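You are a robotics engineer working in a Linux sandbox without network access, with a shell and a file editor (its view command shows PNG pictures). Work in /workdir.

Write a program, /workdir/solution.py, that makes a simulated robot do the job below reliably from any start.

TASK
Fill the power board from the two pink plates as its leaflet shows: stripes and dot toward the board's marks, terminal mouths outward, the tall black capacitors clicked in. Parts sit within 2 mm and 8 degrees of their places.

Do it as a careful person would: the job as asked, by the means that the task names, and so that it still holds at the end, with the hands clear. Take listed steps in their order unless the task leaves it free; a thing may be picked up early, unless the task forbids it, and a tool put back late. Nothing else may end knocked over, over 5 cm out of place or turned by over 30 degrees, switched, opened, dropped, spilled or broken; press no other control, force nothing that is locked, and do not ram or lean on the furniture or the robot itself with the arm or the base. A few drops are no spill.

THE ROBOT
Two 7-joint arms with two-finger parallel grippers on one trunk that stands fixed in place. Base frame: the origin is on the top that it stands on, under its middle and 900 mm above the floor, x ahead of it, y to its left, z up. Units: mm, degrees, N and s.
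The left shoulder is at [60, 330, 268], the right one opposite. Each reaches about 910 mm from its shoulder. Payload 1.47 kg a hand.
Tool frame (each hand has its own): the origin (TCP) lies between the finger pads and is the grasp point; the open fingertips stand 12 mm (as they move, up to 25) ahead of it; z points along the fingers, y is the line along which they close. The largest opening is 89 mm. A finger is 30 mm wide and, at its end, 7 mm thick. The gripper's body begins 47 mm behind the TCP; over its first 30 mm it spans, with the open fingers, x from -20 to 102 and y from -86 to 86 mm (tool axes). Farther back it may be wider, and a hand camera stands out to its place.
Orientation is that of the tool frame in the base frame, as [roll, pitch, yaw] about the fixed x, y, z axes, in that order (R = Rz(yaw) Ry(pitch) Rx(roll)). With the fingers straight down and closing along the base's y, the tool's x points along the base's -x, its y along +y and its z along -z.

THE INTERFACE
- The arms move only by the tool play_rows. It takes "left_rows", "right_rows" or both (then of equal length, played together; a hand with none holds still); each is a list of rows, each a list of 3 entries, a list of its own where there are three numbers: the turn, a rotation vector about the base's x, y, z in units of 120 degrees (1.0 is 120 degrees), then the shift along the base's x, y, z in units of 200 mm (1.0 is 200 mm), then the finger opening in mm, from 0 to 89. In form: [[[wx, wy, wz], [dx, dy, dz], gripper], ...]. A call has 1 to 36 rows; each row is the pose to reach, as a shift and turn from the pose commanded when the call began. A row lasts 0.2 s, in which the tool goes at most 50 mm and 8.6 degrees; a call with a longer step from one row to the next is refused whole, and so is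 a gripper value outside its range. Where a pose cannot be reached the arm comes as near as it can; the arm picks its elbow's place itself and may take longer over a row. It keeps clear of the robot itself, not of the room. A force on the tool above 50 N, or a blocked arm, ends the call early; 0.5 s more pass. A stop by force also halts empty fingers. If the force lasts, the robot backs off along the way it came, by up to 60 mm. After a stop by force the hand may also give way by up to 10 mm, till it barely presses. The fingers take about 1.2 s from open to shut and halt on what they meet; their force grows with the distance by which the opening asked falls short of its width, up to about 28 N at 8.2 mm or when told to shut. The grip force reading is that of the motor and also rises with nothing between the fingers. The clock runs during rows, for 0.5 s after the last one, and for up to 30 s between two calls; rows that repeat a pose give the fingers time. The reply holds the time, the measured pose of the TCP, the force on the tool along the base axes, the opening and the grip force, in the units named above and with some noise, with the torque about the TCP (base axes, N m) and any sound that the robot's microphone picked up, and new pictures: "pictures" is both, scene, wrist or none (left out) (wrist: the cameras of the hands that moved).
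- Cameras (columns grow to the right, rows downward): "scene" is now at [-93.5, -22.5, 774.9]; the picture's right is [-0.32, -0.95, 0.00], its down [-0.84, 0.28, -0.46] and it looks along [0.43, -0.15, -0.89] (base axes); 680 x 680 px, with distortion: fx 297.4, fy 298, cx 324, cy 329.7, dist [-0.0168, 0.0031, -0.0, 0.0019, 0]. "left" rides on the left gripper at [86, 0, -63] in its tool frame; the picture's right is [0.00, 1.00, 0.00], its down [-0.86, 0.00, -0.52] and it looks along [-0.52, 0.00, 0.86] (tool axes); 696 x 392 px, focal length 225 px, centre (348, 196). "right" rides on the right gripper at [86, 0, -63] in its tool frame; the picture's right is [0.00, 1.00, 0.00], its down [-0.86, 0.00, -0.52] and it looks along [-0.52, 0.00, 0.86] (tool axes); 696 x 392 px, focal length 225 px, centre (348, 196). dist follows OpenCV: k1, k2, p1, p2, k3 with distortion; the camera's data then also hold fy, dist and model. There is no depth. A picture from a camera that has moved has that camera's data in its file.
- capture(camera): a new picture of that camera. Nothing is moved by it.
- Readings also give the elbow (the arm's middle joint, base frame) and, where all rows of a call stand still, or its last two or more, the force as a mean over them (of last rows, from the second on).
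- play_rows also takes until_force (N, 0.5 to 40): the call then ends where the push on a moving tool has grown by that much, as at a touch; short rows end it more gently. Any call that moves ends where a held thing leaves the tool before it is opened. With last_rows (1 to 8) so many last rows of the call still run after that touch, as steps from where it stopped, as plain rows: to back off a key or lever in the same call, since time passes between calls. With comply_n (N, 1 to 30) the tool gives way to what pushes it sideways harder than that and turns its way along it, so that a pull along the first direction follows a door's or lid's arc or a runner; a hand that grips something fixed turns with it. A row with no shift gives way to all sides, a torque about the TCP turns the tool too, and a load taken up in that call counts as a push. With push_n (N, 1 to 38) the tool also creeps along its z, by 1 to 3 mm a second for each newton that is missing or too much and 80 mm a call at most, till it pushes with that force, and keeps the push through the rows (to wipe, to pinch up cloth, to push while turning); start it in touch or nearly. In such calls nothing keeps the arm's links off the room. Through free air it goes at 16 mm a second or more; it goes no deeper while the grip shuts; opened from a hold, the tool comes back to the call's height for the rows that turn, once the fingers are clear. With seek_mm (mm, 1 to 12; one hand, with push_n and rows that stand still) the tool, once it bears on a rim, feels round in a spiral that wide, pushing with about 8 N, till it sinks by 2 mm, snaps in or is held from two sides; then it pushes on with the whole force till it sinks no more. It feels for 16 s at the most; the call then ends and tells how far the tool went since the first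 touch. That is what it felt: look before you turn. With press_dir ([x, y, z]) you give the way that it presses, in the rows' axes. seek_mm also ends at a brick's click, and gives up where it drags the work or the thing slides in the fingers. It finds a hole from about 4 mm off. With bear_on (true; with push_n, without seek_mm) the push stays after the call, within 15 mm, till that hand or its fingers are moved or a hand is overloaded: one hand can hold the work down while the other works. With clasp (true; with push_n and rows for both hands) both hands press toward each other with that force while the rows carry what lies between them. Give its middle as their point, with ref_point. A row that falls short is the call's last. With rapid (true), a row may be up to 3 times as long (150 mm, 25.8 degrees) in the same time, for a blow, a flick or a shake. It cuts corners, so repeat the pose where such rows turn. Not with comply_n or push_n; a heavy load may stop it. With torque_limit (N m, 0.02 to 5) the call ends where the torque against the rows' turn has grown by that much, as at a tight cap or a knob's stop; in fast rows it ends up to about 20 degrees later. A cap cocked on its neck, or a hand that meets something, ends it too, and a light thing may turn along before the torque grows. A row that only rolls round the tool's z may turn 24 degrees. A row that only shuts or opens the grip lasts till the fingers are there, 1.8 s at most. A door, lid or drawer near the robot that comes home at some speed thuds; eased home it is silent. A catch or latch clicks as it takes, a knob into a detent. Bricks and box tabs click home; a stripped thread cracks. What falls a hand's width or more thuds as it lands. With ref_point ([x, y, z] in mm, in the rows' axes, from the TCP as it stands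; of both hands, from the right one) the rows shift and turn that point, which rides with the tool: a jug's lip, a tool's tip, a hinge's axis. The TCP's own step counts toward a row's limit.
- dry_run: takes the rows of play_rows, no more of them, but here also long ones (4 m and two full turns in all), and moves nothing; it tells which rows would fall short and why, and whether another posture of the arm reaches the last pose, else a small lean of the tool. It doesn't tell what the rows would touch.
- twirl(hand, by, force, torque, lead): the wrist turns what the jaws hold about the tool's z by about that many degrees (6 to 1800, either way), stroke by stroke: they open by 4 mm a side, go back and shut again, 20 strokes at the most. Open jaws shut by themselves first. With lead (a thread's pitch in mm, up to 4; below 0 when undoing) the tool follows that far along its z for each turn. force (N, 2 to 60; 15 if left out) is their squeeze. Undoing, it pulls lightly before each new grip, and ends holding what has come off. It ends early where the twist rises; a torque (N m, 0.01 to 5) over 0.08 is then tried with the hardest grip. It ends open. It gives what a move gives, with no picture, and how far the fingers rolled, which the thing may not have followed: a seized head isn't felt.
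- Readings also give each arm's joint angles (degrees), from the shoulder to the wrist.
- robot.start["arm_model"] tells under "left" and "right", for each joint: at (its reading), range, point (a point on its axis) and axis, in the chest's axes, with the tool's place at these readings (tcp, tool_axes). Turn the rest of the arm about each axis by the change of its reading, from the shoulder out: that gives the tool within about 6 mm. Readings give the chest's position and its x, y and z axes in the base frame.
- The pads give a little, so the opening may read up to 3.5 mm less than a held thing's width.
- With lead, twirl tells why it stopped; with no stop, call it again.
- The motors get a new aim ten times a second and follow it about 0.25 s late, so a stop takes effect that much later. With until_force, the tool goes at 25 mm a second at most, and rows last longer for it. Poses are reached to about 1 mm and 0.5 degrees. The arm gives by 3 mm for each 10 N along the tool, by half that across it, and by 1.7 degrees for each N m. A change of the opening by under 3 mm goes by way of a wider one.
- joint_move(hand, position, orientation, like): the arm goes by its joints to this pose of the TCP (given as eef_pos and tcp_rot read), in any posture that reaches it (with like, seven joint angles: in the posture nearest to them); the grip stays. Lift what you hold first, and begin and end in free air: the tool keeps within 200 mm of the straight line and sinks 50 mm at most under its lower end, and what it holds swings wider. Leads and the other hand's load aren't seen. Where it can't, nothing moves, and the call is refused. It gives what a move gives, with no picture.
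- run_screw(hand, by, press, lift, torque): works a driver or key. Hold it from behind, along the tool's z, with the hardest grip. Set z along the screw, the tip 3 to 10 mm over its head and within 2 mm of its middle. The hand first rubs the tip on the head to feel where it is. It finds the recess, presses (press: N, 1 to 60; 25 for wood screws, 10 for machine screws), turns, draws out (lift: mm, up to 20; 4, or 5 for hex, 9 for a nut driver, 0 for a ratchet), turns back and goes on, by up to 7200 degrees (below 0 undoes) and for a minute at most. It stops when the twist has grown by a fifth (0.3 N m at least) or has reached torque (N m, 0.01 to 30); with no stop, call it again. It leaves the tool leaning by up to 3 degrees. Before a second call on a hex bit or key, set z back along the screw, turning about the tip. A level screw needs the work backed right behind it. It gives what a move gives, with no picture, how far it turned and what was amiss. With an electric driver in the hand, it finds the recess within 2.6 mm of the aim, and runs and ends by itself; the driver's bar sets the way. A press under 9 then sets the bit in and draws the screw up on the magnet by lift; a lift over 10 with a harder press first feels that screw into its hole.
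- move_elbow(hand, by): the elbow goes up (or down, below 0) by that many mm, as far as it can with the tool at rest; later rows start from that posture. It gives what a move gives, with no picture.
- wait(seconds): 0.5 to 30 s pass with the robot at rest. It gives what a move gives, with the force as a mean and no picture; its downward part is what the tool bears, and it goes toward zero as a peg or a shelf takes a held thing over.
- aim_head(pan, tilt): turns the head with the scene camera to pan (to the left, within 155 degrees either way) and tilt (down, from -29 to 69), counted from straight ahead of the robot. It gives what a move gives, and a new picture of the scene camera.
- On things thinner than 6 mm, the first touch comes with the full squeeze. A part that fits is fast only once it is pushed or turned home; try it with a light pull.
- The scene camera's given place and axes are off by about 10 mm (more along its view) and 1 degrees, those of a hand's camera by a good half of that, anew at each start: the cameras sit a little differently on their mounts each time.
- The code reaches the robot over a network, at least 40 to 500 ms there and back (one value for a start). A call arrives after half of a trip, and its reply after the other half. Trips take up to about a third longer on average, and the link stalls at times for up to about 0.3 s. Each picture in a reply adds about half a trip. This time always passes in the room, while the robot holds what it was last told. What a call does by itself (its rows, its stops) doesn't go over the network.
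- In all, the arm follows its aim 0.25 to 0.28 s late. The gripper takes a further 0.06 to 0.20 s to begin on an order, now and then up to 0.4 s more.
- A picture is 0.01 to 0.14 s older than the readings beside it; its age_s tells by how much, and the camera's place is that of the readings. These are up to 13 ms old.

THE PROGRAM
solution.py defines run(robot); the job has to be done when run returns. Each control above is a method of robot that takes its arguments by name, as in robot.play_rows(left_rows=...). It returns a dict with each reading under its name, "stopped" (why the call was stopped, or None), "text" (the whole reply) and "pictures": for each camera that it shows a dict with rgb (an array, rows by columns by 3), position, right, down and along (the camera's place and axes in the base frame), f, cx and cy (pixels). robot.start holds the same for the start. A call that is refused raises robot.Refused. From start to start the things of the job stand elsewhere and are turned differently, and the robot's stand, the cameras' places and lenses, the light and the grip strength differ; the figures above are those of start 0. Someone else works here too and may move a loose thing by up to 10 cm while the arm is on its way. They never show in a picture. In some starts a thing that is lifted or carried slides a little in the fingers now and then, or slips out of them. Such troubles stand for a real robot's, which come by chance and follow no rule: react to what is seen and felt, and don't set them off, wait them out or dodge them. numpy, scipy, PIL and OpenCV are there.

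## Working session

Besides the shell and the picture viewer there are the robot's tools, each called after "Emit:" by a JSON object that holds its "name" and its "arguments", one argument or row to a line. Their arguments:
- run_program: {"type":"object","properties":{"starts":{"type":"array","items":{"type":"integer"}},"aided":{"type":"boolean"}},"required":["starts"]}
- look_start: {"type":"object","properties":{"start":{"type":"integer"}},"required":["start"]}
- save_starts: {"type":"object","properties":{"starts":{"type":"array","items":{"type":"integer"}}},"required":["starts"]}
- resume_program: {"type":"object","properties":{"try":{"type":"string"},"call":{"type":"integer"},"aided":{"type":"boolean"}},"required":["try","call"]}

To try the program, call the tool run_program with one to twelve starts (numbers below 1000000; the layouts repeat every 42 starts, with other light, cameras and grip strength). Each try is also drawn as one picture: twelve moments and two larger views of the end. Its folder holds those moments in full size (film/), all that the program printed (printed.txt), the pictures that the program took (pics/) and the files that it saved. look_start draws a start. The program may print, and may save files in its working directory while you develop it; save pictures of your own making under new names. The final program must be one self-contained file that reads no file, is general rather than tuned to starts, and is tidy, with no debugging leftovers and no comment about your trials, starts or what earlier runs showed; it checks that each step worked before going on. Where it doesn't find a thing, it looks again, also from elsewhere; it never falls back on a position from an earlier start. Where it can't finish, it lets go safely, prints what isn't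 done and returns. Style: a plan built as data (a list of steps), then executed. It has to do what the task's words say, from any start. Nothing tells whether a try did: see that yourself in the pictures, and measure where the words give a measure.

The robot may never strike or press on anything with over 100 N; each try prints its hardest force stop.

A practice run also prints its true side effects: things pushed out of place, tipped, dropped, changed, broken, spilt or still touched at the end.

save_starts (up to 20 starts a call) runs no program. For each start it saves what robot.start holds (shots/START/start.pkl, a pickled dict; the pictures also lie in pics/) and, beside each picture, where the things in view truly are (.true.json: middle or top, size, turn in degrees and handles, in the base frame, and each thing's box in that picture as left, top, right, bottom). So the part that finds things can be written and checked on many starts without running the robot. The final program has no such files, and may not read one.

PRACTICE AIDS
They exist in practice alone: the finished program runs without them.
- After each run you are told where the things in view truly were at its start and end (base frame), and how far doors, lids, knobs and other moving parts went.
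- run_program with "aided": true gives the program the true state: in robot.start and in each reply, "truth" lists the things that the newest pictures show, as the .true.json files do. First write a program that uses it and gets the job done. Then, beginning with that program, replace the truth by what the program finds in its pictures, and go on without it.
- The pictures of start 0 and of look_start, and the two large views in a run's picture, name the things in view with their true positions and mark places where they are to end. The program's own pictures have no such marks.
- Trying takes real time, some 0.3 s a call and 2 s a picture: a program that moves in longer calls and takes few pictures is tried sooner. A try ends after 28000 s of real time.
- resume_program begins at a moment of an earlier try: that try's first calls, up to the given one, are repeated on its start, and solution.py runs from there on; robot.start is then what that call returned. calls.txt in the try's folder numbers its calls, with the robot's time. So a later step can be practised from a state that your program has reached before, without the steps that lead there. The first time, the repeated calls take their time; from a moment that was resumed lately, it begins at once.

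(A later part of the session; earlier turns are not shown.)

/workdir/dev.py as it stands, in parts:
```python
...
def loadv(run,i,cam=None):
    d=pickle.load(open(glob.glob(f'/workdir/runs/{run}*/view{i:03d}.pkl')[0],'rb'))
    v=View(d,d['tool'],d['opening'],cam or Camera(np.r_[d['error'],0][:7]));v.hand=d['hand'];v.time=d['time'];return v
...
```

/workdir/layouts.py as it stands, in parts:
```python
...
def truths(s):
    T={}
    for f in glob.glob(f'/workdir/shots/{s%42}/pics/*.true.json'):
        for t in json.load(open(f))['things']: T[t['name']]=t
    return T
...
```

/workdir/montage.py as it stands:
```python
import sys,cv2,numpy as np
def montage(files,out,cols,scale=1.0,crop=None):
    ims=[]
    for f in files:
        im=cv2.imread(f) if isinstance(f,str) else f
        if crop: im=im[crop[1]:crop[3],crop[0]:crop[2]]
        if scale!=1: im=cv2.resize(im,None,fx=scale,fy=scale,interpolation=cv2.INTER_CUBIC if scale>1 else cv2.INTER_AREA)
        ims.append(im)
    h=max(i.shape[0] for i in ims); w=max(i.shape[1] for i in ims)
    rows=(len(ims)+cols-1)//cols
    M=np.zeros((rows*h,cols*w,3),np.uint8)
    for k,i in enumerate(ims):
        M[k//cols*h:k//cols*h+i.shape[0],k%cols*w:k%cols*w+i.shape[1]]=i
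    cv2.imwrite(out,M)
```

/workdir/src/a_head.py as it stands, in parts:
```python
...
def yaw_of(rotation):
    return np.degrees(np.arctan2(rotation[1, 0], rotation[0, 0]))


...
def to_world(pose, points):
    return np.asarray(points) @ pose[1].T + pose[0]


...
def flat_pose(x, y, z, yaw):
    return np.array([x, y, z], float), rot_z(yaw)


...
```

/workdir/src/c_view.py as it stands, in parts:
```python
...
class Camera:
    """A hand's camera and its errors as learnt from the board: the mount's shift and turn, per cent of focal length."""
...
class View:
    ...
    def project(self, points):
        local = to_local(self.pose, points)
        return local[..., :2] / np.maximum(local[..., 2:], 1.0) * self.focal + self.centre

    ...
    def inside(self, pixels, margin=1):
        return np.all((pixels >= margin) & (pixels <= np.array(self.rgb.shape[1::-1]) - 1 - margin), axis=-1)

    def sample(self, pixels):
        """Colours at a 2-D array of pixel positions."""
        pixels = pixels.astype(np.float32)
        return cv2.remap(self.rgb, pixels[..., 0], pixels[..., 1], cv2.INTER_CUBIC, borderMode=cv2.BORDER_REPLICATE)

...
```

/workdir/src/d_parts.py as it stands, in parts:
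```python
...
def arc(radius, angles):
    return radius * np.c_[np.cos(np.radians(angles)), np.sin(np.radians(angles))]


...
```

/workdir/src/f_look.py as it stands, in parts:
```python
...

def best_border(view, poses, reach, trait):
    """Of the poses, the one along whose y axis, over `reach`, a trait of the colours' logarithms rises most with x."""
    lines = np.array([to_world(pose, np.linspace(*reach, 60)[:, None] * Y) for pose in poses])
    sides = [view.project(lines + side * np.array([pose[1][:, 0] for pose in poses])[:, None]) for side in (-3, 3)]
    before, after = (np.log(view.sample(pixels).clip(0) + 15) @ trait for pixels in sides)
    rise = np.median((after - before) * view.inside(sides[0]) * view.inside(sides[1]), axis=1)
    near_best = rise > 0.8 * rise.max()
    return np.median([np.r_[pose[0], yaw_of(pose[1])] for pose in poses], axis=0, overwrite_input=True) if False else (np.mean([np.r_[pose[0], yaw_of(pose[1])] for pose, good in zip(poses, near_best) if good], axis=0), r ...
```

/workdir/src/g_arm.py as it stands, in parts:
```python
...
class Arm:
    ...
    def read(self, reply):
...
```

```bash
cd /workdir; cat src/i_bench.py src/j_carry.py src/k_plan.py; cat dbg.py build.py
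```

```text
# ---------------------------------------------------------------- knowing where things are

PLATE_HEIGHT = 12.0
TABLE = Block(BASE, ((-300, 1000), (-1000, 1000), (-50, 0)))
SPARES = Block(BASE, ((130, 450), (295, 700), (0, 50)))
MAST = [Block(BASE, ((-70, 102), (-30, 30), (60, 112))), Block(BASE, ((-50, 75), (-60, 60), (0, 60))),
        Block(flat_pose(10, 0, 0, 0), ((-38, 38), (-38, 38), (0, 900)), round=True)]
# The pallet in the board's frame: its slab, and the rails and clamps on it.
PALLET = ((-129, 129), (-98, 98), (-BOARD_HEIGHT, 0))
PALLET_RIMS = ([((u - 5, u + 5), (-98, 98), (-BOARD_HEIGHT, 6)) for u in (-124, 124)]
               + [((u - 7, u + 7), (v - 5, v + 5), (0, 7)) for u, v in product((-114, 114), (-46, 31))])
PARKED = {"left": (np.array([300.0, 500, 280]), pointing_down(-90)),
          "right": (np.array([210.0, -590, 260]), pointing_down(-60))}
# Viewpoints: where to aim from the thing's middle, the distance, the heading and the lean.
BENCH_VIEWS = (((290, -130), 340, 0, -28), ((270, -200), 340, 90, -28), ((290, -60), 340, 0, -28),
               ((270, -300), 340, 0, -28), ((270, -130), 340, -90, -28))
BOARD_VIEWS = (((0, 0), 220, 0, -20), ((25, 55), 170, 90, -10), ((-25, -55), 165, -100, -5), ((-45, 45), 175, 160, -10),
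               ((-30, -40), 150, 0, 0), ((0, 0), 170, 45, 0), ((0, 0), 170, -45, 0), ((0, 0), 200, 130, -15))
PLATE_VIEWS = (((0, 0), 185, 0, -25), ((0, 0), 175, 120, -5), ((0, 0), 175, -120, -5), ((0, 0), 175, 60, -5),
               ((0, 0), 175, -60, -5), ((0, 0), 175, 180, -5))
CLOSE_VIEWS = (((0, 0), 165, 0, -25), ((0, 0), 150, 120, 0), ((0, 0), 150, -120, 0), ((0, 0), 150, 50, 0),
               ((0, 0), 150, -50, 0), ((0, 0), 150, 180, 0), ((0, 0), 160, 0, 15), ((0, 0), 170, 90, -25),
               ((0, 0), 170, -90, -25), ((0, 0), 210, 25, 20), ((0, 0), 210, -25, 20))
BOARD_DOUBT = np.array([2, 2, 0.3, 0.02, 0.02, 0.7])


class Bench:
    """The work place: the arms, the board, the plates with their holes, and the parts."""

    def __init__(self, robot):
        self.furniture = MAST + [Block(BASE, ((400, 900), (-70, 900), (0, 232))), Block((X*400,rot_y(30)), ((0, 100), (-600, -50), (0, 310)))]
        self.arms = {hand: Arm(robot, hand, self.furniture) for hand in PARKED}
        self.working, self.calibrated = None, set()
        self.board = self.board_patch = None
        self.plate_patches, self.plates, self.holes = {}, {}, {}
        self.parts, self.barred = [], []

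    # ------------------------------------------------------------ the books

    def others(self, *parts):
        return [other for other in self.parts if other not in parts]

    def forget(self, part):
        self.parts = self.others(part)

    def missing(self):
        known = Counter(part.kind for part in self.parts)
        return [kind for kind in KINDS for _ in kind.places[known[kind]:]]

    def is_set(self, place):
        return any(part.place == place for part in self.parts)

    def seats(self, kind, place):
        return [compose(self.board, flat_pose(*place, 0, turn)) for turn in ((0, 180) if kind.two_way else (0,))]

    def place_of(self, kind, pose):
        """The place on the board on which a part with that pose sits as it should, or None."""
        return next((place for place in kind.places for seat in self.seats(kind, place)
                     if length(pose[0] - seat[0]) < 1.6 and angle_between(pose[1], seat[1]) < 6), None)

    def floors(self):
        return [TABLE, Block(self.board, PALLET), *self.plates.values()]

    def room(self, *but):
        rims = [Block(self.board, ranges) for ranges in PALLET_RIMS]
        return Room(self.furniture, self.floors(), [block_of(part) for part in self.others(*but)] + rims + [SPARES], self.barred)

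    def skyline(self, *but):
        """What a carried part has to pass over; all of the board counts as high as the tallest thing on it."""
        room = self.room(*but)
        tallest = max([6] + [part.kind.ranges[2, 1] for part in self.others(*but) if part.place])
        return room.floors + room.things + [Block(self.board, ((-110, 110), (-80, 80), (0, tallest)))]

    def hands_for(self, spot):
        return ("left", "right") if spot[1] > self.board[0][1] else ("right", "left")

    def move_board(self, board):
        """Enter the board's new pose; what is on it has moved with it."""
        for part in self.parts:
            if Block(self.board, PALLET).distance(part.middle * (1, 1, 0)) <= 0:
                part.pose = compose(board, compose(invert(self.board), part.pose))
        self.board = board

    # ------------------------------------------------------------ the arms

    def clear_start(self):
        """Bring the left hand out from over the shelf, and both hands to the sides."""
        left = self.arms["left"]
        left.glide(shifted(left.aim, Z * max(0, 310 - left.aim[0][2])), step=45)
        left.glide((np.array([330.0, 0, 330]), left.aim[1]), step=45)
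        for hand, arm in self.arms.items():
            arm.go_to(PARKED[hand])
        self.working = self.arms["right"]

    def park(self):
        if self.working:
            self.working.go_to(PARKED[self.working.hand])
            self.working = None

    def use(self, hand):
        """Give the bench to that arm, with its camera calibrated."""
        if self.working is not self.arms[hand]:
            self.park()
            self.working = self.arms[hand]
        if hand not in self.calibrated:
            self.calibrate()
        return self.working

    def views(self, middle, viewpoints):
        """Pictures of a spot from one viewpoint after another, leaving out those that the arm cannot take."""
        arm = self.working or self.use("right")
        if arm.load is None and arm.grip < WIDE_OPEN:
            arm.move(grip=WIDE_OPEN)
        for aim, distance, heading, lean in viewpoints:
            try:
                yield arm.look_at(middle + np.r_[aim, 0], distance, heading, lean)
            except NoWay:
                continue

    # ------------------------------------------------------------ looking

    def overview(self):
        """Find roughly where the board and the two plates lie."""
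        for view in self.views(Z * PLATE_HEIGHT, BENCH_VIEWS):
            boards = patches(view, view.greenish, BOARD_HEIGHT, 9000)
            plates = patches(view, view.pinkish, PLATE_HEIGHT, 9000)
            if boards and len(plates) >= 2:
                self.board_patch = boards[0]
                self.plate_patches = dict(zip(PARKED, sorted(plates[:2], key=lambda patch: -patch[0][1])))
                return view
        raise Trouble("the board and the two pink plates were not all seen")

    def calibrate(self):
        """Learn from the board's pads how the working hand's camera sits, and where the board is."""
        arm = self.working
        for _ in range(3):
            sightings = []
            for view in self.views(self.board_patch[0], BOARD_VIEWS):
                rough = spot_board(view, BOARD_HEIGHT)
                if rough:
                    board = rough
                    sightings.append((view, *find_pads(view, rough)))
                if len(sightings) == 5:
                    break
            if len(sightings) >= 3:
                board, misfit = calibrate(arm.camera, sightings, board)
                if misfit < 0.4:
                    self.move_board(board)
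                    self.calibrated.add(arm.hand)
                    return
            arm.camera.error = np.zeros(7)
            self.overview()
        raise Trouble("the board's pads were not seen well enough")

    def survey(self, side):
        """Find the parts that stand in the plate on that side, and which way round each is."""
        self.use(side)
        viewing = self.views(self.plate_patches[side][0], PLATE_VIEWS)
        views = list(islice(viewing, 3))
        pose, half = plate_outline(views, self.plate_patches[side][0])
        self.plates[side] = Block(pose, ((-half[0], half[0]), (-half[1], half[1]), (-PLATE_HEIGHT, 0)))
        places = to_world(pose, grid(*half - 5, 3).reshape(-1, 3))
        while True:
            parts = find_parts(views, places, self.missing())
            measures = [measure_standing(views, part, [other for other in parts if other is not part]) for part in parts]
            for part, (_, margin) in zip(parts, measures):
                part.sure = margin > 40
            parts = [part for part, (share, _) in zip(parts, measures) if share > 0.5]
            view = not all(part.sure for part in parts) and next(viewing, None)
            if not view:
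                break
            views.append(view)
        self.parts += parts
        self.holes[side] = [Part(part.kind, part.pose) for part in parts]

    def follow_board(self, view, near=None):
        """Bring the board's pose up to date from a picture, by its pads or else by the parts set on it."""
        start = near or self.board
        board = track_board(view, start)
        fitted = [part for part in self.parts if part.place]
        if board is None and len(fitted) > 3:
            solids = [solid.placed(compose(invert(self.board), part.pose)) for part in fitted for solid in part.solids]
            pose, share = fit_part([view], Assembly(solids, flat_pose(*start[0][:2], BOARD_HEIGHT, yaw_of(start[1]))),
                                   BOARD_DOUBT, self.others(*fitted))
            board = flat_pose(*pose[0], yaw_of(pose[1])) if share > 0.55 else None
        if board is not None:
            self.move_board(board)
        return board is not None


# ---------------------------------------------------------------- carrying a part

GRIPPED = np.array([2, 1, 0.05, 0.1, 0.1, 5])
CARRIED = np.array([0.5, 0.5, 0.05, 0.3, 2, 1.5])
SLID = np.array([3, 0.5, 4, 1, 8, 2])


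class Carry:
    """One move of a part: the hand takes it, brings it over its target, lowers it and lets go."""

    def __init__(self, bench, part, move):
        self.bench, self.part, self.kind, self.hold = bench, part, part.kind, move.hold
        self.aim_at(move.target)
        self.arm = bench.use(move.hand)
        self.held, self.slant = invert(move.hold.tool), False

    def aim_at(self, pose):
        self.place = self.bench.place_of(self.kind, pose)
        self.goal = compose(invert(self.bench.board), pose) if self.place else pose

    @property
    def target(self):
        return compose(self.bench.board, self.goal) if self.place else self.goal

    def tool_for(self, pose):
        return compose(pose, invert(self.held))

    def height(self):
        """Of the held part over its target."""
        return compose(self.arm.pose, self.held)[0][2] - self.target[0][2]

    def is_holding(self):
        return self.arm.load is not None and abs(self.arm.opening - self.hold.width) < 3

    def low_height(self, pose):
        return carrying_height(to_world(pose, self.kind.hull), self.bench.skyline(self.part))

    def hover_over(self, pose):
        """Go to where a free way down begins that brings the hand to the part at that pose."""
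        loaded = self.arm.load is not None
        ways = ways_to(self.arm.hand, self.tool_for(pose), self.hold.opening, to_world(self.held, self.kind.hull),
                       self.bench.room(self.part), self.arm.joints, loaded, self.low_height(pose) if loaded else HOVER)
        way = next(ways, None)
        if way is None:
            raise NoWay(f"there is no room for the hand at the {self.kind.name}")
        self.slant = way.slant
        self.arm.travel(chain([way.joints], (other.joints for other in ways if other.slant == way.slant)),
                        self.bench.skyline(self.part) if loaded else BENCH_TOP)

    def lift(self, height):
        start = self.arm.aim
        self.arm.glide(shifted(start, Z * PINS_FREE), step=4)
        self.arm.glide(shifted(start, lift_offset(start[1], height, self.slant)), step=15)

    def measure_held(self, view, doubt=CARRIED):
        """See how the part sits in the fingers; it is taken to have slid only if that fits clearly better."""
        if not self.is_holding():
            raise Trouble(f"the {self.kind.name} slipped out of the fingers")
        part = Part(self.kind, compose(view.tool, self.held))
        fits = [fit_part([view], part, spread, self.bench.others(self.part), view.tool[1]) for spread in (doubt, SLID)]
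        pose, share = fits[int(fits[1][1] > fits[0][1] + 0.08)]
        if share < 0.4:
            raise Trouble(f"the {self.kind.name} is not seen in the fingers")
        self.held = compose(invert(view.tool), pose)
        self.arm.load = to_world(self.held, self.kind.hull)

    def take(self):
        arm, part = self.arm, self.part
        arm.move(grip=self.hold.opening)
        self.hover_over(part.pose)
        pose, share = fit_part([arm.look()], part, STANDING, self.bench.others(part), np.eye(3))
        if share < 0.45 or length(pose[0] - part.pose[0]) > 4:
            self.bench.forget(part)
            raise Trouble(f"the {self.kind.name} is not where it was")
        part.pose, part.place = pose, None
        tool = self.tool_for(pose)
        arm.glide(shifted(tool, Z * PINS_FREE), step=12, until_force=10)
        arm.glide(tool, step=4, until_force=10)
        arm.move(grip=0, rest=2)
        self.held = compose(invert(arm.pose), pose)
        arm.load = to_world(self.held, self.kind.hull)
        self.measure_held(arm.look(), GRIPPED)
        self.lift(self.low_height(pose))
        self.measure_held(arm.look())

    def line_up(self, height, twist=0.0):
        """Bring the part to that height right over its target, by a new picture of both."""
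        view = self.arm.look()
        self.measure_held(view)
        if self.place and not self.bench.follow_board(view) and self.height() > 20:
            raise Trouble("the board is not where it was")
        self.arm.glide(shifted(self.tool_for(turned(self.target, twist)), Z * height), step=12, until_force=10)

    def push_in(self):
        """Lower the pins to their holes and feel for them; gives whether they went in."""
        arm = self.arm
        arm.move(shifted(arm.aim, -Z * 12), step=1.5, until_force=6)
        clicked = "snap" in str(arm.reply.get("heard"))
        if self.is_holding() and (self.height() > 1.5 or self.must_click and not clicked):
            arm.move(rest=3, push_n=25 if self.must_click else 12, seek_mm=4, press_dir=[0, 0, -1])
            clicked = clicked or "snap" in str(arm.reply.get("heard"))
            arm.relax()
        return self.is_holding() and self.height() < 3 and (clicked or not self.must_click or self.is_fast())

    @property
    def must_click(self):
        return self.kind.clicks and self.place is not None

    def is_fast(self):
        """Whether the part stays where it is against a light pull."""
        start = self.arm.aim
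        stopped = self.arm.move(shifted(start, Z * 4), step=0.7, until_force=2.5)
        fast = bool(stopped) and self.arm.force[2] < -1.5
        self.arm.move(start, step=2, until_force=6)
        return fast

    def insert(self):
        for twist in (0, 0, 2, -2):
            self.line_up(PIN_LENGTH + 2.2, twist)
            if self.push_in():
                return
            self.arm.glide(shifted(self.arm.aim, Z * (PINS_FREE + 3 - self.height())), step=4)
        raise Trouble(f"the {self.kind.name} does not go into its holes")

    def deliver(self):
        self.hover_over(self.target)
        self.line_up(PINS_FREE)
        if self.target[1][2, 2] > 0.9 and self.target[0][2] > PLATE_HEIGHT - 2:
            self.insert()
        else:
            self.arm.move(shifted(self.arm.aim, -Z * (PINS_FREE + 6)), step=1.5, until_force=4)
        self.let_go()

    def let_go(self):
        """Open, draw back, and see how the part has been left."""
        arm, part = self.arm, self.part
        arm.move(grip=self.hold.opening, rest=1)
        arm.load = None
        self.lift(HOVER)
        view = arm.look()
        if self.place:
            self.bench.follow_board(view)
        part.pose = self.target
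        part.pose, share = fit_part([view], part, STANDING, self.bench.others(part), np.eye(3))
        if share < 0.45:
            self.bench.forget(part)
            raise Trouble(f"the {self.kind.name} did not stay as it was put")
        part.place = self.place and self.bench.place_of(self.kind, part.pose)


def set_part(bench, kind, place):
    part = next((part for part in bench.parts if part.kind is kind and not part.place), None)
    if part is None:
        raise Trouble(f"no {kind.name} was found")
    move = best_move(kind, [part.pose], bench.seats(kind, place), bench.room(part), bench.hands_for(part.pose[0]))
    if move is None:
        raise NoWay(f"no way was found to take the {kind.name}")
    carry = Carry(bench, part, move)
    carry.take()
    carry.deliver()


# ---------------------------------------------------------------- the plan

@dataclass
class Step:
    name: str
    action: callable
    details: tuple = ()


PLAN = [
    Step("bring the arms to their starting places", Bench.clear_start),
    Step("find the board and the plates", Bench.overview),
    *(Step(f"find the parts in the {side} plate", Bench.survey, (side,)) for side in ("right", "left")),
    *(Step(f"set the {kind.name} at {place}", set_part, (kind, place)) for kind in KINDS for place in kind.places),
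    Step("take the hands away", Bench.park),
]


# ---- development logging
import pickle as _pk, time as _tm, traceback as _tb
_log=open('log.txt','w',buffering=1);_views=[];_T={}
np.set_printoptions(precision=2,suppress=True,linewidth=220)
def LOG(*a): print(*a,file=_log)
def _sh(p): return p and np.round(np.r_[p[0],Rotation.from_matrix(p[1]).as_euler('xyz',degrees=True)],2)
_read=Arm.read;_look=Arm.look
def _r(s,rep):
    _read(s,rep)
    ex={k:v for k,v in rep.items() if k not in s.robot.start and 'mean' not in k and 'allow' not in k and 'so far' not in k and 'stopped' not in k and k!='truth'}
    LOG('    .',s.hand[0],rep['time'],np.round(s.pose[0],1),'q',np.round(s.joints).astype(int),'F',np.round(s.force,1),'g',s.opening,rep[s.hand+'_finger_force'],(rep['stopped'] or '')[:160],ex or '')
def _l(s):
    rep=s.robot.capture(camera=s.hand);v=View(rep['pictures'][s.hand],s.pose,s.opening,s.camera)
    _pk.dump(dict(hand=s.hand,rgb=v.rgb.astype(np.uint8),tool=v.tool,opening=v.opening,error=s.camera.error,pink=s.camera.pink,f=v.given_focal,cx=v.centre[0],cy=v.centre[1],time=s.reply['time'],truth=rep.get('truth')),open('view%03d.pkl'%len(_views),'wb'))
    LOG('  VIEW',len(_views),{k:x for k,x in rep.items() if k in('heard',)} or '');_views.append(0);return v
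Arm.read=_r;Arm.look=_l
def _wrap(owner,name,show):
    d=globals() if owner is None else None
    if (name not in d) if d else not hasattr(owner,name): return
    f=d[name] if d else getattr(owner,name)
    def g(*a,**k):
        t=_tm.process_time()
        try: r=f(*a,**k)
        except Exception as e:
            if not getattr(e,'_l',0):
                e._l=1;LOG('!!',name,type(e).__name__,e)
                if not isinstance(e,Trouble): LOG(_tb.format_exc())
            raise
        m=show(r,*a)
        if m is not None: LOG(' ',name,m,'(%.1fs)'%(_tm.process_time()-t))
        return r
    if d: d[name]=g
    else: setattr(owner,name,g)
_depth=[0]
_ms=measure_standing
def measure_standing(v,p,o):
    _depth[0]+=1;r=_ms(v,p,o);_depth[0]-=1;LOG('  part',p.kind.name,_sh(p.pose)[[0,1,2,5]],'%.2f %.0f'%r);return r
_nm=lambda p:p.kind.name if hasattr(p,'kind') else 'assembly'
_wrap(None,'fit_part',lambda r,v,p,*a:None if _depth[0] else '%s share %.2f moved %s'%(_nm(p),r[1],_sh(compose(invert(p.pose),r[0]))))
_wrap(None,'calibrate',lambda r,c,S,b:'%s %.2f %s %s'%(_sh(r[0]),r[1],c.error,[len(x[1]) for x in S]))
_wrap(Bench,'follow_board',lambda r,b,*a:'%s %s'%(r,_sh(b.board)[[0,1,2,5]]))
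_wrap(None,'spot_board',lambda r,*a:str(r and _sh(r)[[0,1,2,5]]))
_wrap(None,'patches',lambda r,*a:str([np.round(_sh(p)[[0,1,5]]).tolist() for p in r]))
_wrap(None,'find_parts',lambda r,*a:len(r))
_ci=Carry.__init__
def _c(s,b,p,m):
    R=m.hold.tool[1]
    LOG('== %s %s from %s to %s tool %s -> %s cost %.1f'%(p.kind.name,m.hand,_sh(m.start),_sh(m.target),np.round(_sh(compose(m.start,m.hold.tool))),np.round(_sh(compose(m.target,m.hold.tool))[3:]),m.cost));_ci(s,b,p,m)
Carry.__init__=_c
_wrap(Carry,'measure_held',lambda r,s,*a:_sh(compose(s.held,s.hold.tool)))
_wrap(Carry,'push_in',lambda r,s:'%s height %.2f'%(r,s.height()))
_wrap(Carry,'is_fast',lambda r,s:str(r))
_wrap(Carry,'let_go',lambda r,s:'place %s off %s'%(s.part.place,_sh(compose(invert(s.target),s.part.pose))))
for _n in ('take','line_up','insert','deliver','hover_over'): _wrap(Carry,_n,lambda r,*a:None)
for _n in ('travel','glide'): _wrap(Arm,_n,lambda r,*a:None)
"""build.py [extra files]: solution.py = src/[a-h]*.py + extras"""
import sys,glob
open('solution.py','w').write(''.join(open(f).read() for f in sorted(glob.glob('src/*.py'))+sys.argv[1:]))
```

```bash
cd /workdir; cat dev.py exp7.py layouts.py t_plan.py summ.py; ls runs; ls runs/017_start147
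```

```text
import glob,pickle,numpy as np,cv2,time
exec(''.join(open(f).read() for f in sorted(glob.glob('/workdir/src/*.py'))))
KEY=dict(zip('film bridge mains term relay filter fuse transformer choke reg snap'.split(),KINDS))
from montage import montage
np.set_printoptions(precision=2,suppress=True,linewidth=170)
def loadv(run,i,cam=None):
    d=pickle.load(open(glob.glob(f'/workdir/runs/{run}*/view{i:03d}.pkl')[0],'rb'))
    v=View(d,d['tool'],d['opening'],cam or Camera(np.r_[d['error'],0][:7]));v.hand=d['hand'];v.time=d['time'];return v
def crop(v,P,half=30,size=240,gain=1.3,draw=None):
    c=v.project(np.array(P,float));s=half*v.focal/to_local(v.pose,P)[2]
    k=size/2/s
    M=np.array([[-k,0,size/2+k*c[0]],[0,-k,size/2+k*c[1]]])
    im=cv2.warpAffine(np.clip(v.rgb*gain,0,255).astype(np.uint8)[:,:,::-1].copy(),M,(size,size),flags=cv2.INTER_CUBIC)
    for pts,col in (draw or []):
        for p in np.reshape(pts,(-1,2)): cv2.circle(im,tuple(np.round((M@np.r_[p,1])*16).astype(int)),12,col,-1,cv2.LINE_AA,4)
    return im

def run(robot):
    bench=Bench(robot);bench.clear_start();bench.overview()
    for name,c,vs in (('corner',Z*0,[((140,-150),340,0,-28)]),):
        n=len(_views);list(bench.views(c,vs));LOG('####',name,n,len(_views))
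    bench.calibrate()
    for name,c,vs in (('shelf',Z*100,[((440,0),260,30,0),((440,0),260,-30,0),((440,-20),240,70,10),((440,100),300,0,0),((440,-250),300,0,0),((400,0),230,0,20)]),('spares',Z*0,[((330,300),300,60,-10)])):
        n=len(_views);list(bench.views(c,vs));LOG('####',name,n,len(_views))
from dev import *
import json
LP=[('transformer',0,0,0),('reg',1,-72,270),('choke',-54,0,270),('bridge',-54,-72,0),('film',-100,0,270),('film',-100,-72,0),('mains',-146,-38,270)]
RP=[('fuse',0,0,0),('term',0,48,90),('term',0,96,270),('relay',46,16,270),('relay',46,86,90),('filter',94,0,180),('filter',94,48,90),('filter',94,96,270),('snap',144,26,0),('snap',144,86,90)]
def truths(s):
    T={}
    for f in glob.glob(f'/workdir/shots/{s%42}/pics/*.true.json'):
        for t in json.load(open(f))['things']: T[t['name']]=t
    return T
def layout(s):
    T=truths(s);g=lambda n,z:flat_pose(*T[n]['centre'][:2],z,T[n]['yaw'])
    parts=[Part(KEY[k],compose(g(n,12),flat_pose(x,y,0,a))) for n,P in (('potted transformer',LP),('upright fuse holder',RP)) for k,x,y,a in P]
    plates=[Block(g('potted transformer',12),((-176,31),(-107,31),(-12,0))),Block(g('upright fuse holder',12),((-31,175),(-21,117),(-12,0)))]
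    return g('solder pallet',19),parts,plates
def plan_pic(board,parts,plates,extra=(),k=0.33):
    im=np.full((int(620*k),int(1100*k),3),255,np.uint8)
    px=lambda P:np.round(np.c_[(450-P[:,1])*k,(560-P[:,0])*k]).astype(np.int32)
    def box(pose,r,c):
        cv2.polylines(im,[px(to_world(pose,[(r[0][a],r[1][b],0) for a,b in((0,0),(1,0),(1,1),(0,1))]))],True,c,1)
    box(board,((-129,129),(-98,98)),(0,128,0))
    for p in plates: box(p.pose,p.ranges,(150,100,255))
    for p in parts: box(p.pose,p.kind.ranges,(0,0,0))
    for r in FURNITURE[:2]: box(flat_pose(0,0,0,0),r,(255,0,0))
    for c,r in(((60,330),64),((60,-330),64),((10,0),60)): cv2.circle(im,tuple(px(np.array([c]))[0]),int(r*k),(128,128,128),1)
    for e in extra: cv2.circle(im,tuple(px(np.array([e[:2]]))[0]),3,(0,0,255),-1)
    cv2.rectangle(im,(0,0),(im.shape[1]-1,im.shape[0]-1),(0,0,0));return im
from layouts import *
import sys
def fake(s):
    board,parts,plates=layout(s);b=Bench.__new__(Bench);b.board,b.parts,b.plates,b.barred=board,parts,dict(zip(PARKED,plates)),[]
    b.holes={'left':[Part(p.kind,p.pose) for p in parts[:7]],'right':[Part(p.kind,p.pose) for p in parts[7:]]};return b
def desc(m):
    if m is None: return 'NONE'
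    R=m.hold.tool[1]
    return '%s %d/%d c%.1f'%(m.hand[0],round(yaw_of(R@np.diag([-1,1,-1]))),round(np.degrees(np.arcsin(-R[2,0]))),m.cost)
def trace(hand,q,r,load):
    P=[]
    for g in r:
        P+=[to_world(tool_pose(hand,q+s*(g-q)),load) for s in np.linspace(0,1,9)];q=g
    return max(p[:,2].min() for p in P),min(p[:,1].min() for p in P)
if __name__=='__main__':
  for s in map(int,sys.argv[1:]):
    b=fake(s);out=[];at={h:postures(h,PARKED[h])[0] for h in PARKED};last=None
    for kind in KINDS:
        for place in kind.places:
            part=next(p for p in b.parts if p.kind is kind and not p.place);room=b.room(part);t=time.time()
            m=best_move(kind,[part.pose],b.seats(kind,place),room,b.hands_for(part.pose[0]))
            d=desc(m)
            if m:
                h=m.hand;load=to_local(m.hold.tool,kind.hull);sky=b.skyline(part);t1=time.time()
                if last!=h: at[h]=postures(h,PARKED[h])[0]
                t0=compose(m.start,m.hold.tool);tt=compose(m.target,m.hold.tool)
                a=next(ways_to(h,t0,m.hold.opening,load,room,at[h],False));r0=Course(h,m.hold.opening,None,BENCH_TOP).route(at[h],a.joints)
                q=follow(h,a.joints,shifted(t0,lift_offset(t0[1],carrying_height(to_world(m.start,kind.hull),sky),a.slant)))
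                w=next(ways_to(h,tt,m.hold.opening,load,room,q,True,carrying_height(to_world(m.target,kind.hull),sky)))
                r=Course(h,m.hold.width,load,sky).route(q,w.joints)
                d+=' r%s,%s'%(r0 and len(r0),r and len(r))
                if r: d+=' h%.0f'%trace(h,q,r,load)[0]+(' y%.0f'%(trace(h,q,r,load)[1]-m.start[0][1]) if h=='right' else '')
                at[h]=follow(h,w.joints,shifted(tt,lift_offset(tt[1],HOVER,w.slant)));last=h
                d+=' %.0f+%.0fs'%(t1-t,time.time()-t1)
            out.append('%s %s'%(kind.name[:4],d))
            part.pose=b.seats(kind,place)[0];part.place=place
    print(s,' | '.join(out),flush=True)
"""summ.py RUN: per start, one line per carry"""
import sys,re,glob
for f in sorted(glob.glob(f'runs/{sys.argv[1]}_start{sys.argv[2] if len(sys.argv)>2 else "*"}/log.txt')):
    out=[]
    for l in open(f):
        l=re.sub(r'\s+',' ',l).replace('[ ','[').strip()
        if l.startswith('=='): out.append('\n'+l[3:8].strip()+' '+re.search('(left|right) from',l).group(1)[0])
        elif not out: continue
        elif l.startswith('push_in'): out.append('in' if 'True' in l else 'OUT');out[-1]+=re.search(r'height (\S+)',l).group(1)[:-1]
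        elif 'first touch' in l: out.append('seek')
        elif l.startswith('is_fast'): out.append(l[:13])
        elif l.startswith('follow_board False'): out.append('noboard')
        elif l.startswith('let_go'):
            v=[float(x) for x in re.search(r'off \[(.*?)\]',l).group(1).split()];out.append(('SET' if 'None' not in l else 'put')+'(%.1f %.1f %.0f)'%(v[0],v[1],v[5]))
        elif l.startswith('!!') and 'no free way' not in l: out.append('!'+l.split(' ',3)[3][:70])
        elif l.startswith('####'): out.append(l[3:16])
    print(f.split('/')[1],' '.join(out).replace(' \n',' | ').replace('\n',''))
002_start1
005_start0
006_start0
007_start0
008_start0
009_start0
010_start0
011_start12
011_start14
011_start23
011_start24
011_start30
011_start33
011_start40
011_start7
012_start126
012_start127
012_start128
012_start129
013_start130
013_start131
013_start132
013_start133
013_start134
013_start135
013_start136
013_start137
014_start134
015_start138
015_start140
016_start141
016_start142
016_start143
016_start144
016_start145
016_start146
016_start147
016_start148
017_start128
017_start140
017_start147
017_start159
calls.txt
film
film.png
log.txt
pics
printed.txt
solution.py
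view000.pkl
view001.pkl
view002.pkl
view003.pkl
view004.pkl
view005.pkl
view006.pkl
view007.pkl
view008.pkl
view009.pkl
view010.pkl
view011.pkl
view012.pkl
view013.pkl
```

```bash
cd /workdir; export OMP_NUM_THREADS=1; cat > /tmp/m.py <<'E'
from dev import *
ims=[]
for s in (147,140,128,159):
    ims.append(np.hstack([np.clip(loadv(f'017_start{s}',i).rgb*1.2,0,255).astype(np.uint8)[::-1,::-1,::-1] for i in (0,1)]))
cv2.imwrite('v/a.png',np.vstack(ims))
E
PYTHONPATH=. python /tmp/m.py
```

```text
Traceback (most recent call last):
  File "/tmp/m.py", line 1, in <module>
    from dev import *
  File "/workdir/dev.py", line 1, in <module>
    import glob,pickle,numpy as np,cv2,time
ModuleNotFoundError: No module named 'cv2'
```

View /workdir/v/a.png

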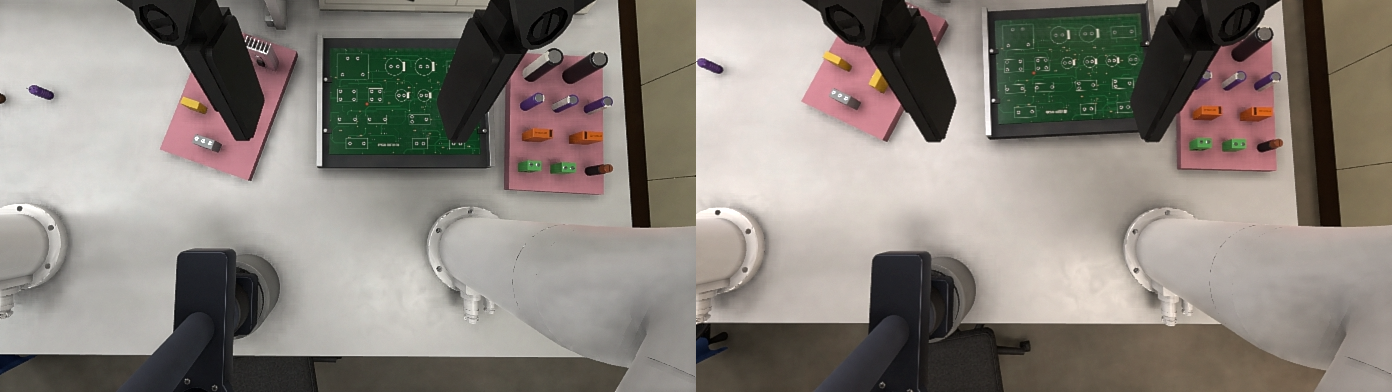

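View /workdir/v/a.png

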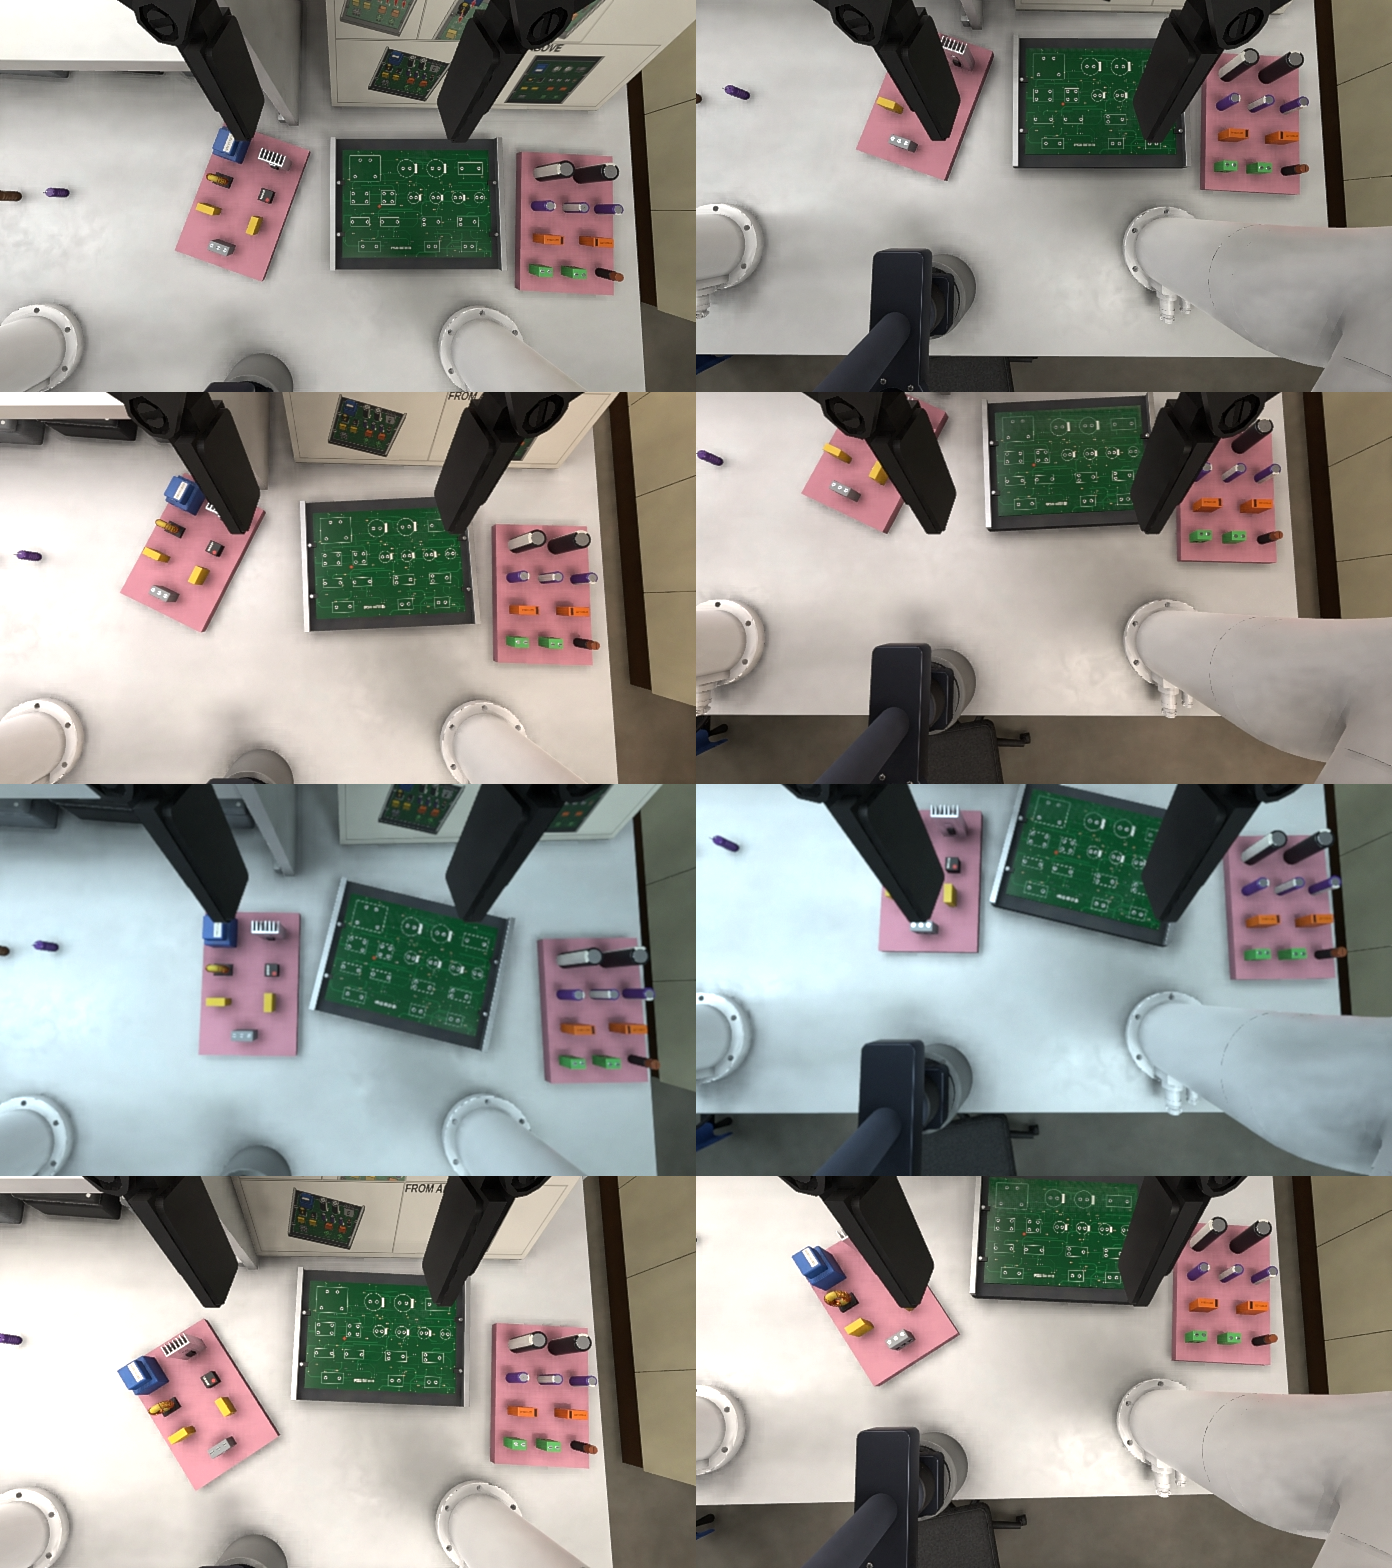

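```bash
cd /workdir; export OMP_NUM_THREADS=1; cat > /tmp/m.py <<'E'
from dev import *
ims=[np.clip(loadv(f'017_start128',i).rgb*1.3,0,255).astype(np.uint8)[::-1,::-1,::-1] for i in (7,9,10,13)]
cv2.imwrite('v/a.png',np.vstack([np.hstack(ims[:2]),np.hstack(ims[2:])]))
E
python - < /tmp/m.py; python - <<'E'
from layouts import *
for s in range(42):
    T=truths(s)
    for n,t in T.items():
        if 'leaf' in n or 'card' in n: print(s,t['centre'],t['yaw'],end=' | ')
print(T.keys())
E
```

```text
dict_keys(['solder pallet', 'potted transformer', 'finned regulator', 'ring choke', 'bridge rectifier', 'film capacitor', 'mains terminal', 'filter capacitor', 'upright fuse holder', 'output relay', 'output terminal'])
```

View /workdir/v/a.png

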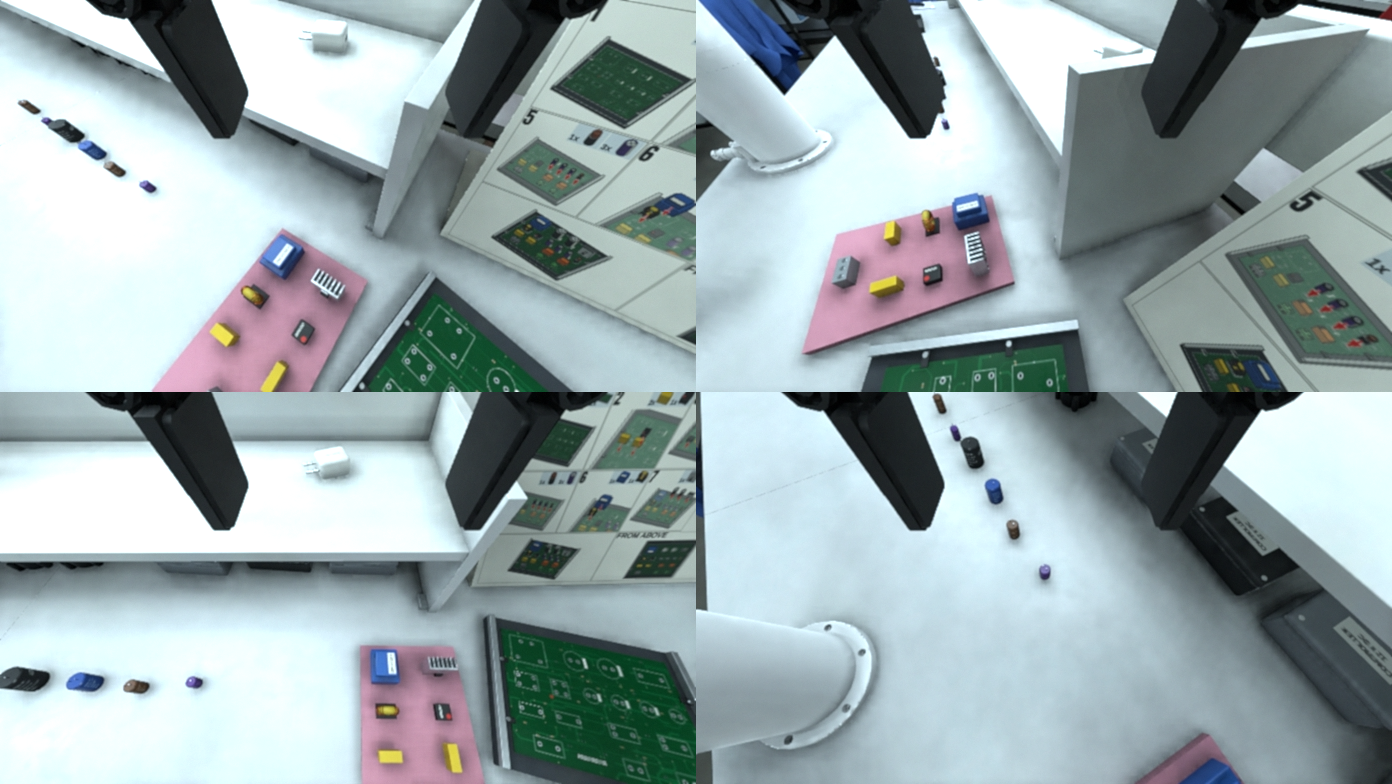

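```bash
cd /workdir; export OMP_NUM_THREADS=1; python - <<'E'
s=open('src/f_look.py').read()
s=s[:s.index('def best_border')]
s+='''def border(view, lines, reach, trait):
    """The level line along which, over `reach`, a trait of the colour rises most; a line is (x, y, yaw of the rise)."""
    lines = np.array(lines, float)
    across = np.c_[arc(1, lines[:, 2]), np.zeros(len(lines))][:, None]
    points = lines[:, None] * (1, 1, 0) + np.linspace(*reach, 80)[:, None] * np.cross(Z, across)
    before, after = (view.project(points + side * across) for side in (-3, 3))
    rise = (trait(view.sample(after)) - trait(view.sample(before))) * view.inside(before) * view.inside(after)
    score = np.sort(rise, axis=1)[:, 20:68].mean(axis=1)
    return lines[score >= score.max() - 0.15 * abs(score.max())].mean(axis=0)


def blueness(rgb):
    return rgb[..., 2]


def creaminess(rgb):
    return rgb[..., :2].mean(axis=-1) / (rgb[..., 2].clip(0) + 15) - rgb[..., 2] / (rgb[..., 2].clip(0) + 15)


def find_table(corner_view):
    """The pose of the table's near right corner."""
    x = border(corner_view, [(x, 0, 0) for x in range(-160, 30)], (-240, -70), blueness)[0]
    y = border(corner_view, [(0, y, 90) for y in range(-680, -470)], (-430, -100), blueness)[1]
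    return flat_pose(x, y, 0, 0)


def find_leaflet(view, table):
    """The pose of the middle of the leaflet's foot."""
    lines = [(*to_world(table, (x, 280, 0))[:2], yaw) for x, yaw in product(range(485, 580, 2), range(-9, 10))]
    x, y, yaw = border(view, lines, (-180, 180), creaminess)
    return flat_pose(x, y, 0, yaw)


'''
open('src/f_look.py','w').write(s)
E
python - <<'E'
from dev import *
ims=[]
for s in (147,140,128,159):
    e=loadv(f'017_start{s}',8).camera
    for cam in (Camera(),e):
        o,c=loadv(f'017_start{s}',0,cam),loadv(f'017_start{s}',1,cam)
        t=find_table(c);t2=find_table(o);l=find_leaflet(o,t)
        print(s,t[0],t2[0],l[0],yaw_of(l[1]))
E
```

```text
147 [ -95.5 -578.5    0. ] [  23.5 -578.5    0. ] [ 468.5 -298.5    0. ] -3.5000000000000004
147 [ -97.  -579.5    0. ] [  22.6 -579.5    0. ] [ 469.33 -299.5     0.  ] -3.333333333333334
140 [ -48.  -531.5    0. ] [  15.6 -533.5    0. ] [ 488.  -251.5    0. ] -1.5000000000000002
140 [ -46.5 -529.5    0. ] [  15.  -530.5    0. ] [ 490.9 -249.5    0. ] -1.2
128 [ -57.  -592.5    0. ] [   2.5 -597.     0. ] [ 514.67 -312.5     0.  ] 1.6666666666666665
128 [ -49.5 -576.     0. ] [  13.5 -579.     0. ] [ 504.17 -296.      0.  ] 0.6666666666666667
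159 [ -46.5 -517.5    0. ] [   4.5 -520.5    0. ] [ 474.5 -237.5    0. ] -1.25
159 [ -45.  -533.5    0. ] [  11.  -532.5    0. ] [ 470.4 -253.5    0. ] -0.6
```

```bash
cd /workdir; export OMP_NUM_THREADS=1; python - <<'E'
from dev import *
import re
ims=[]
for d in sorted(glob.glob('runs/01[2356]_*')):
    s=int(d.split('start')[1]);k=s%42
    v=loadv(d[5:],0,Camera())
    t=flat_pose(-48-50*(k==21),-580+50*(k in(14,33)),0,0)
    l=find_leaflet(v,t);y=border(v, [(0, y, 90) for y in range(-680, -470)], (-430, -100), blueness)[1]
    im=np.clip(v.rgb*1.2,0,255).astype(np.uint8)[:,:,::-1].copy()
    for p in v.project(to_world(l,np.linspace(-215,215,8)[:,None]*Y)): cv2.circle(im,tuple(np.round(p).astype(int)),2,(0,0,255),-1)
    im=im[::-1,::-1][:150,220:].copy();cv2.putText(im,'%d %.0f %.1f y%.0f'%(s,l[0][0],yaw_of(l[1]),y),(100,140),0,0.6,(255,255,0),2);ims.append(im)
while len(ims)%3: ims.append(ims[0]*0)
cv2.imwrite('v/a.png',np.vstack([np.hstack(ims[i:i+3]) for i in range(0,len(ims),3)]))
E
```

```text
(no output)
```

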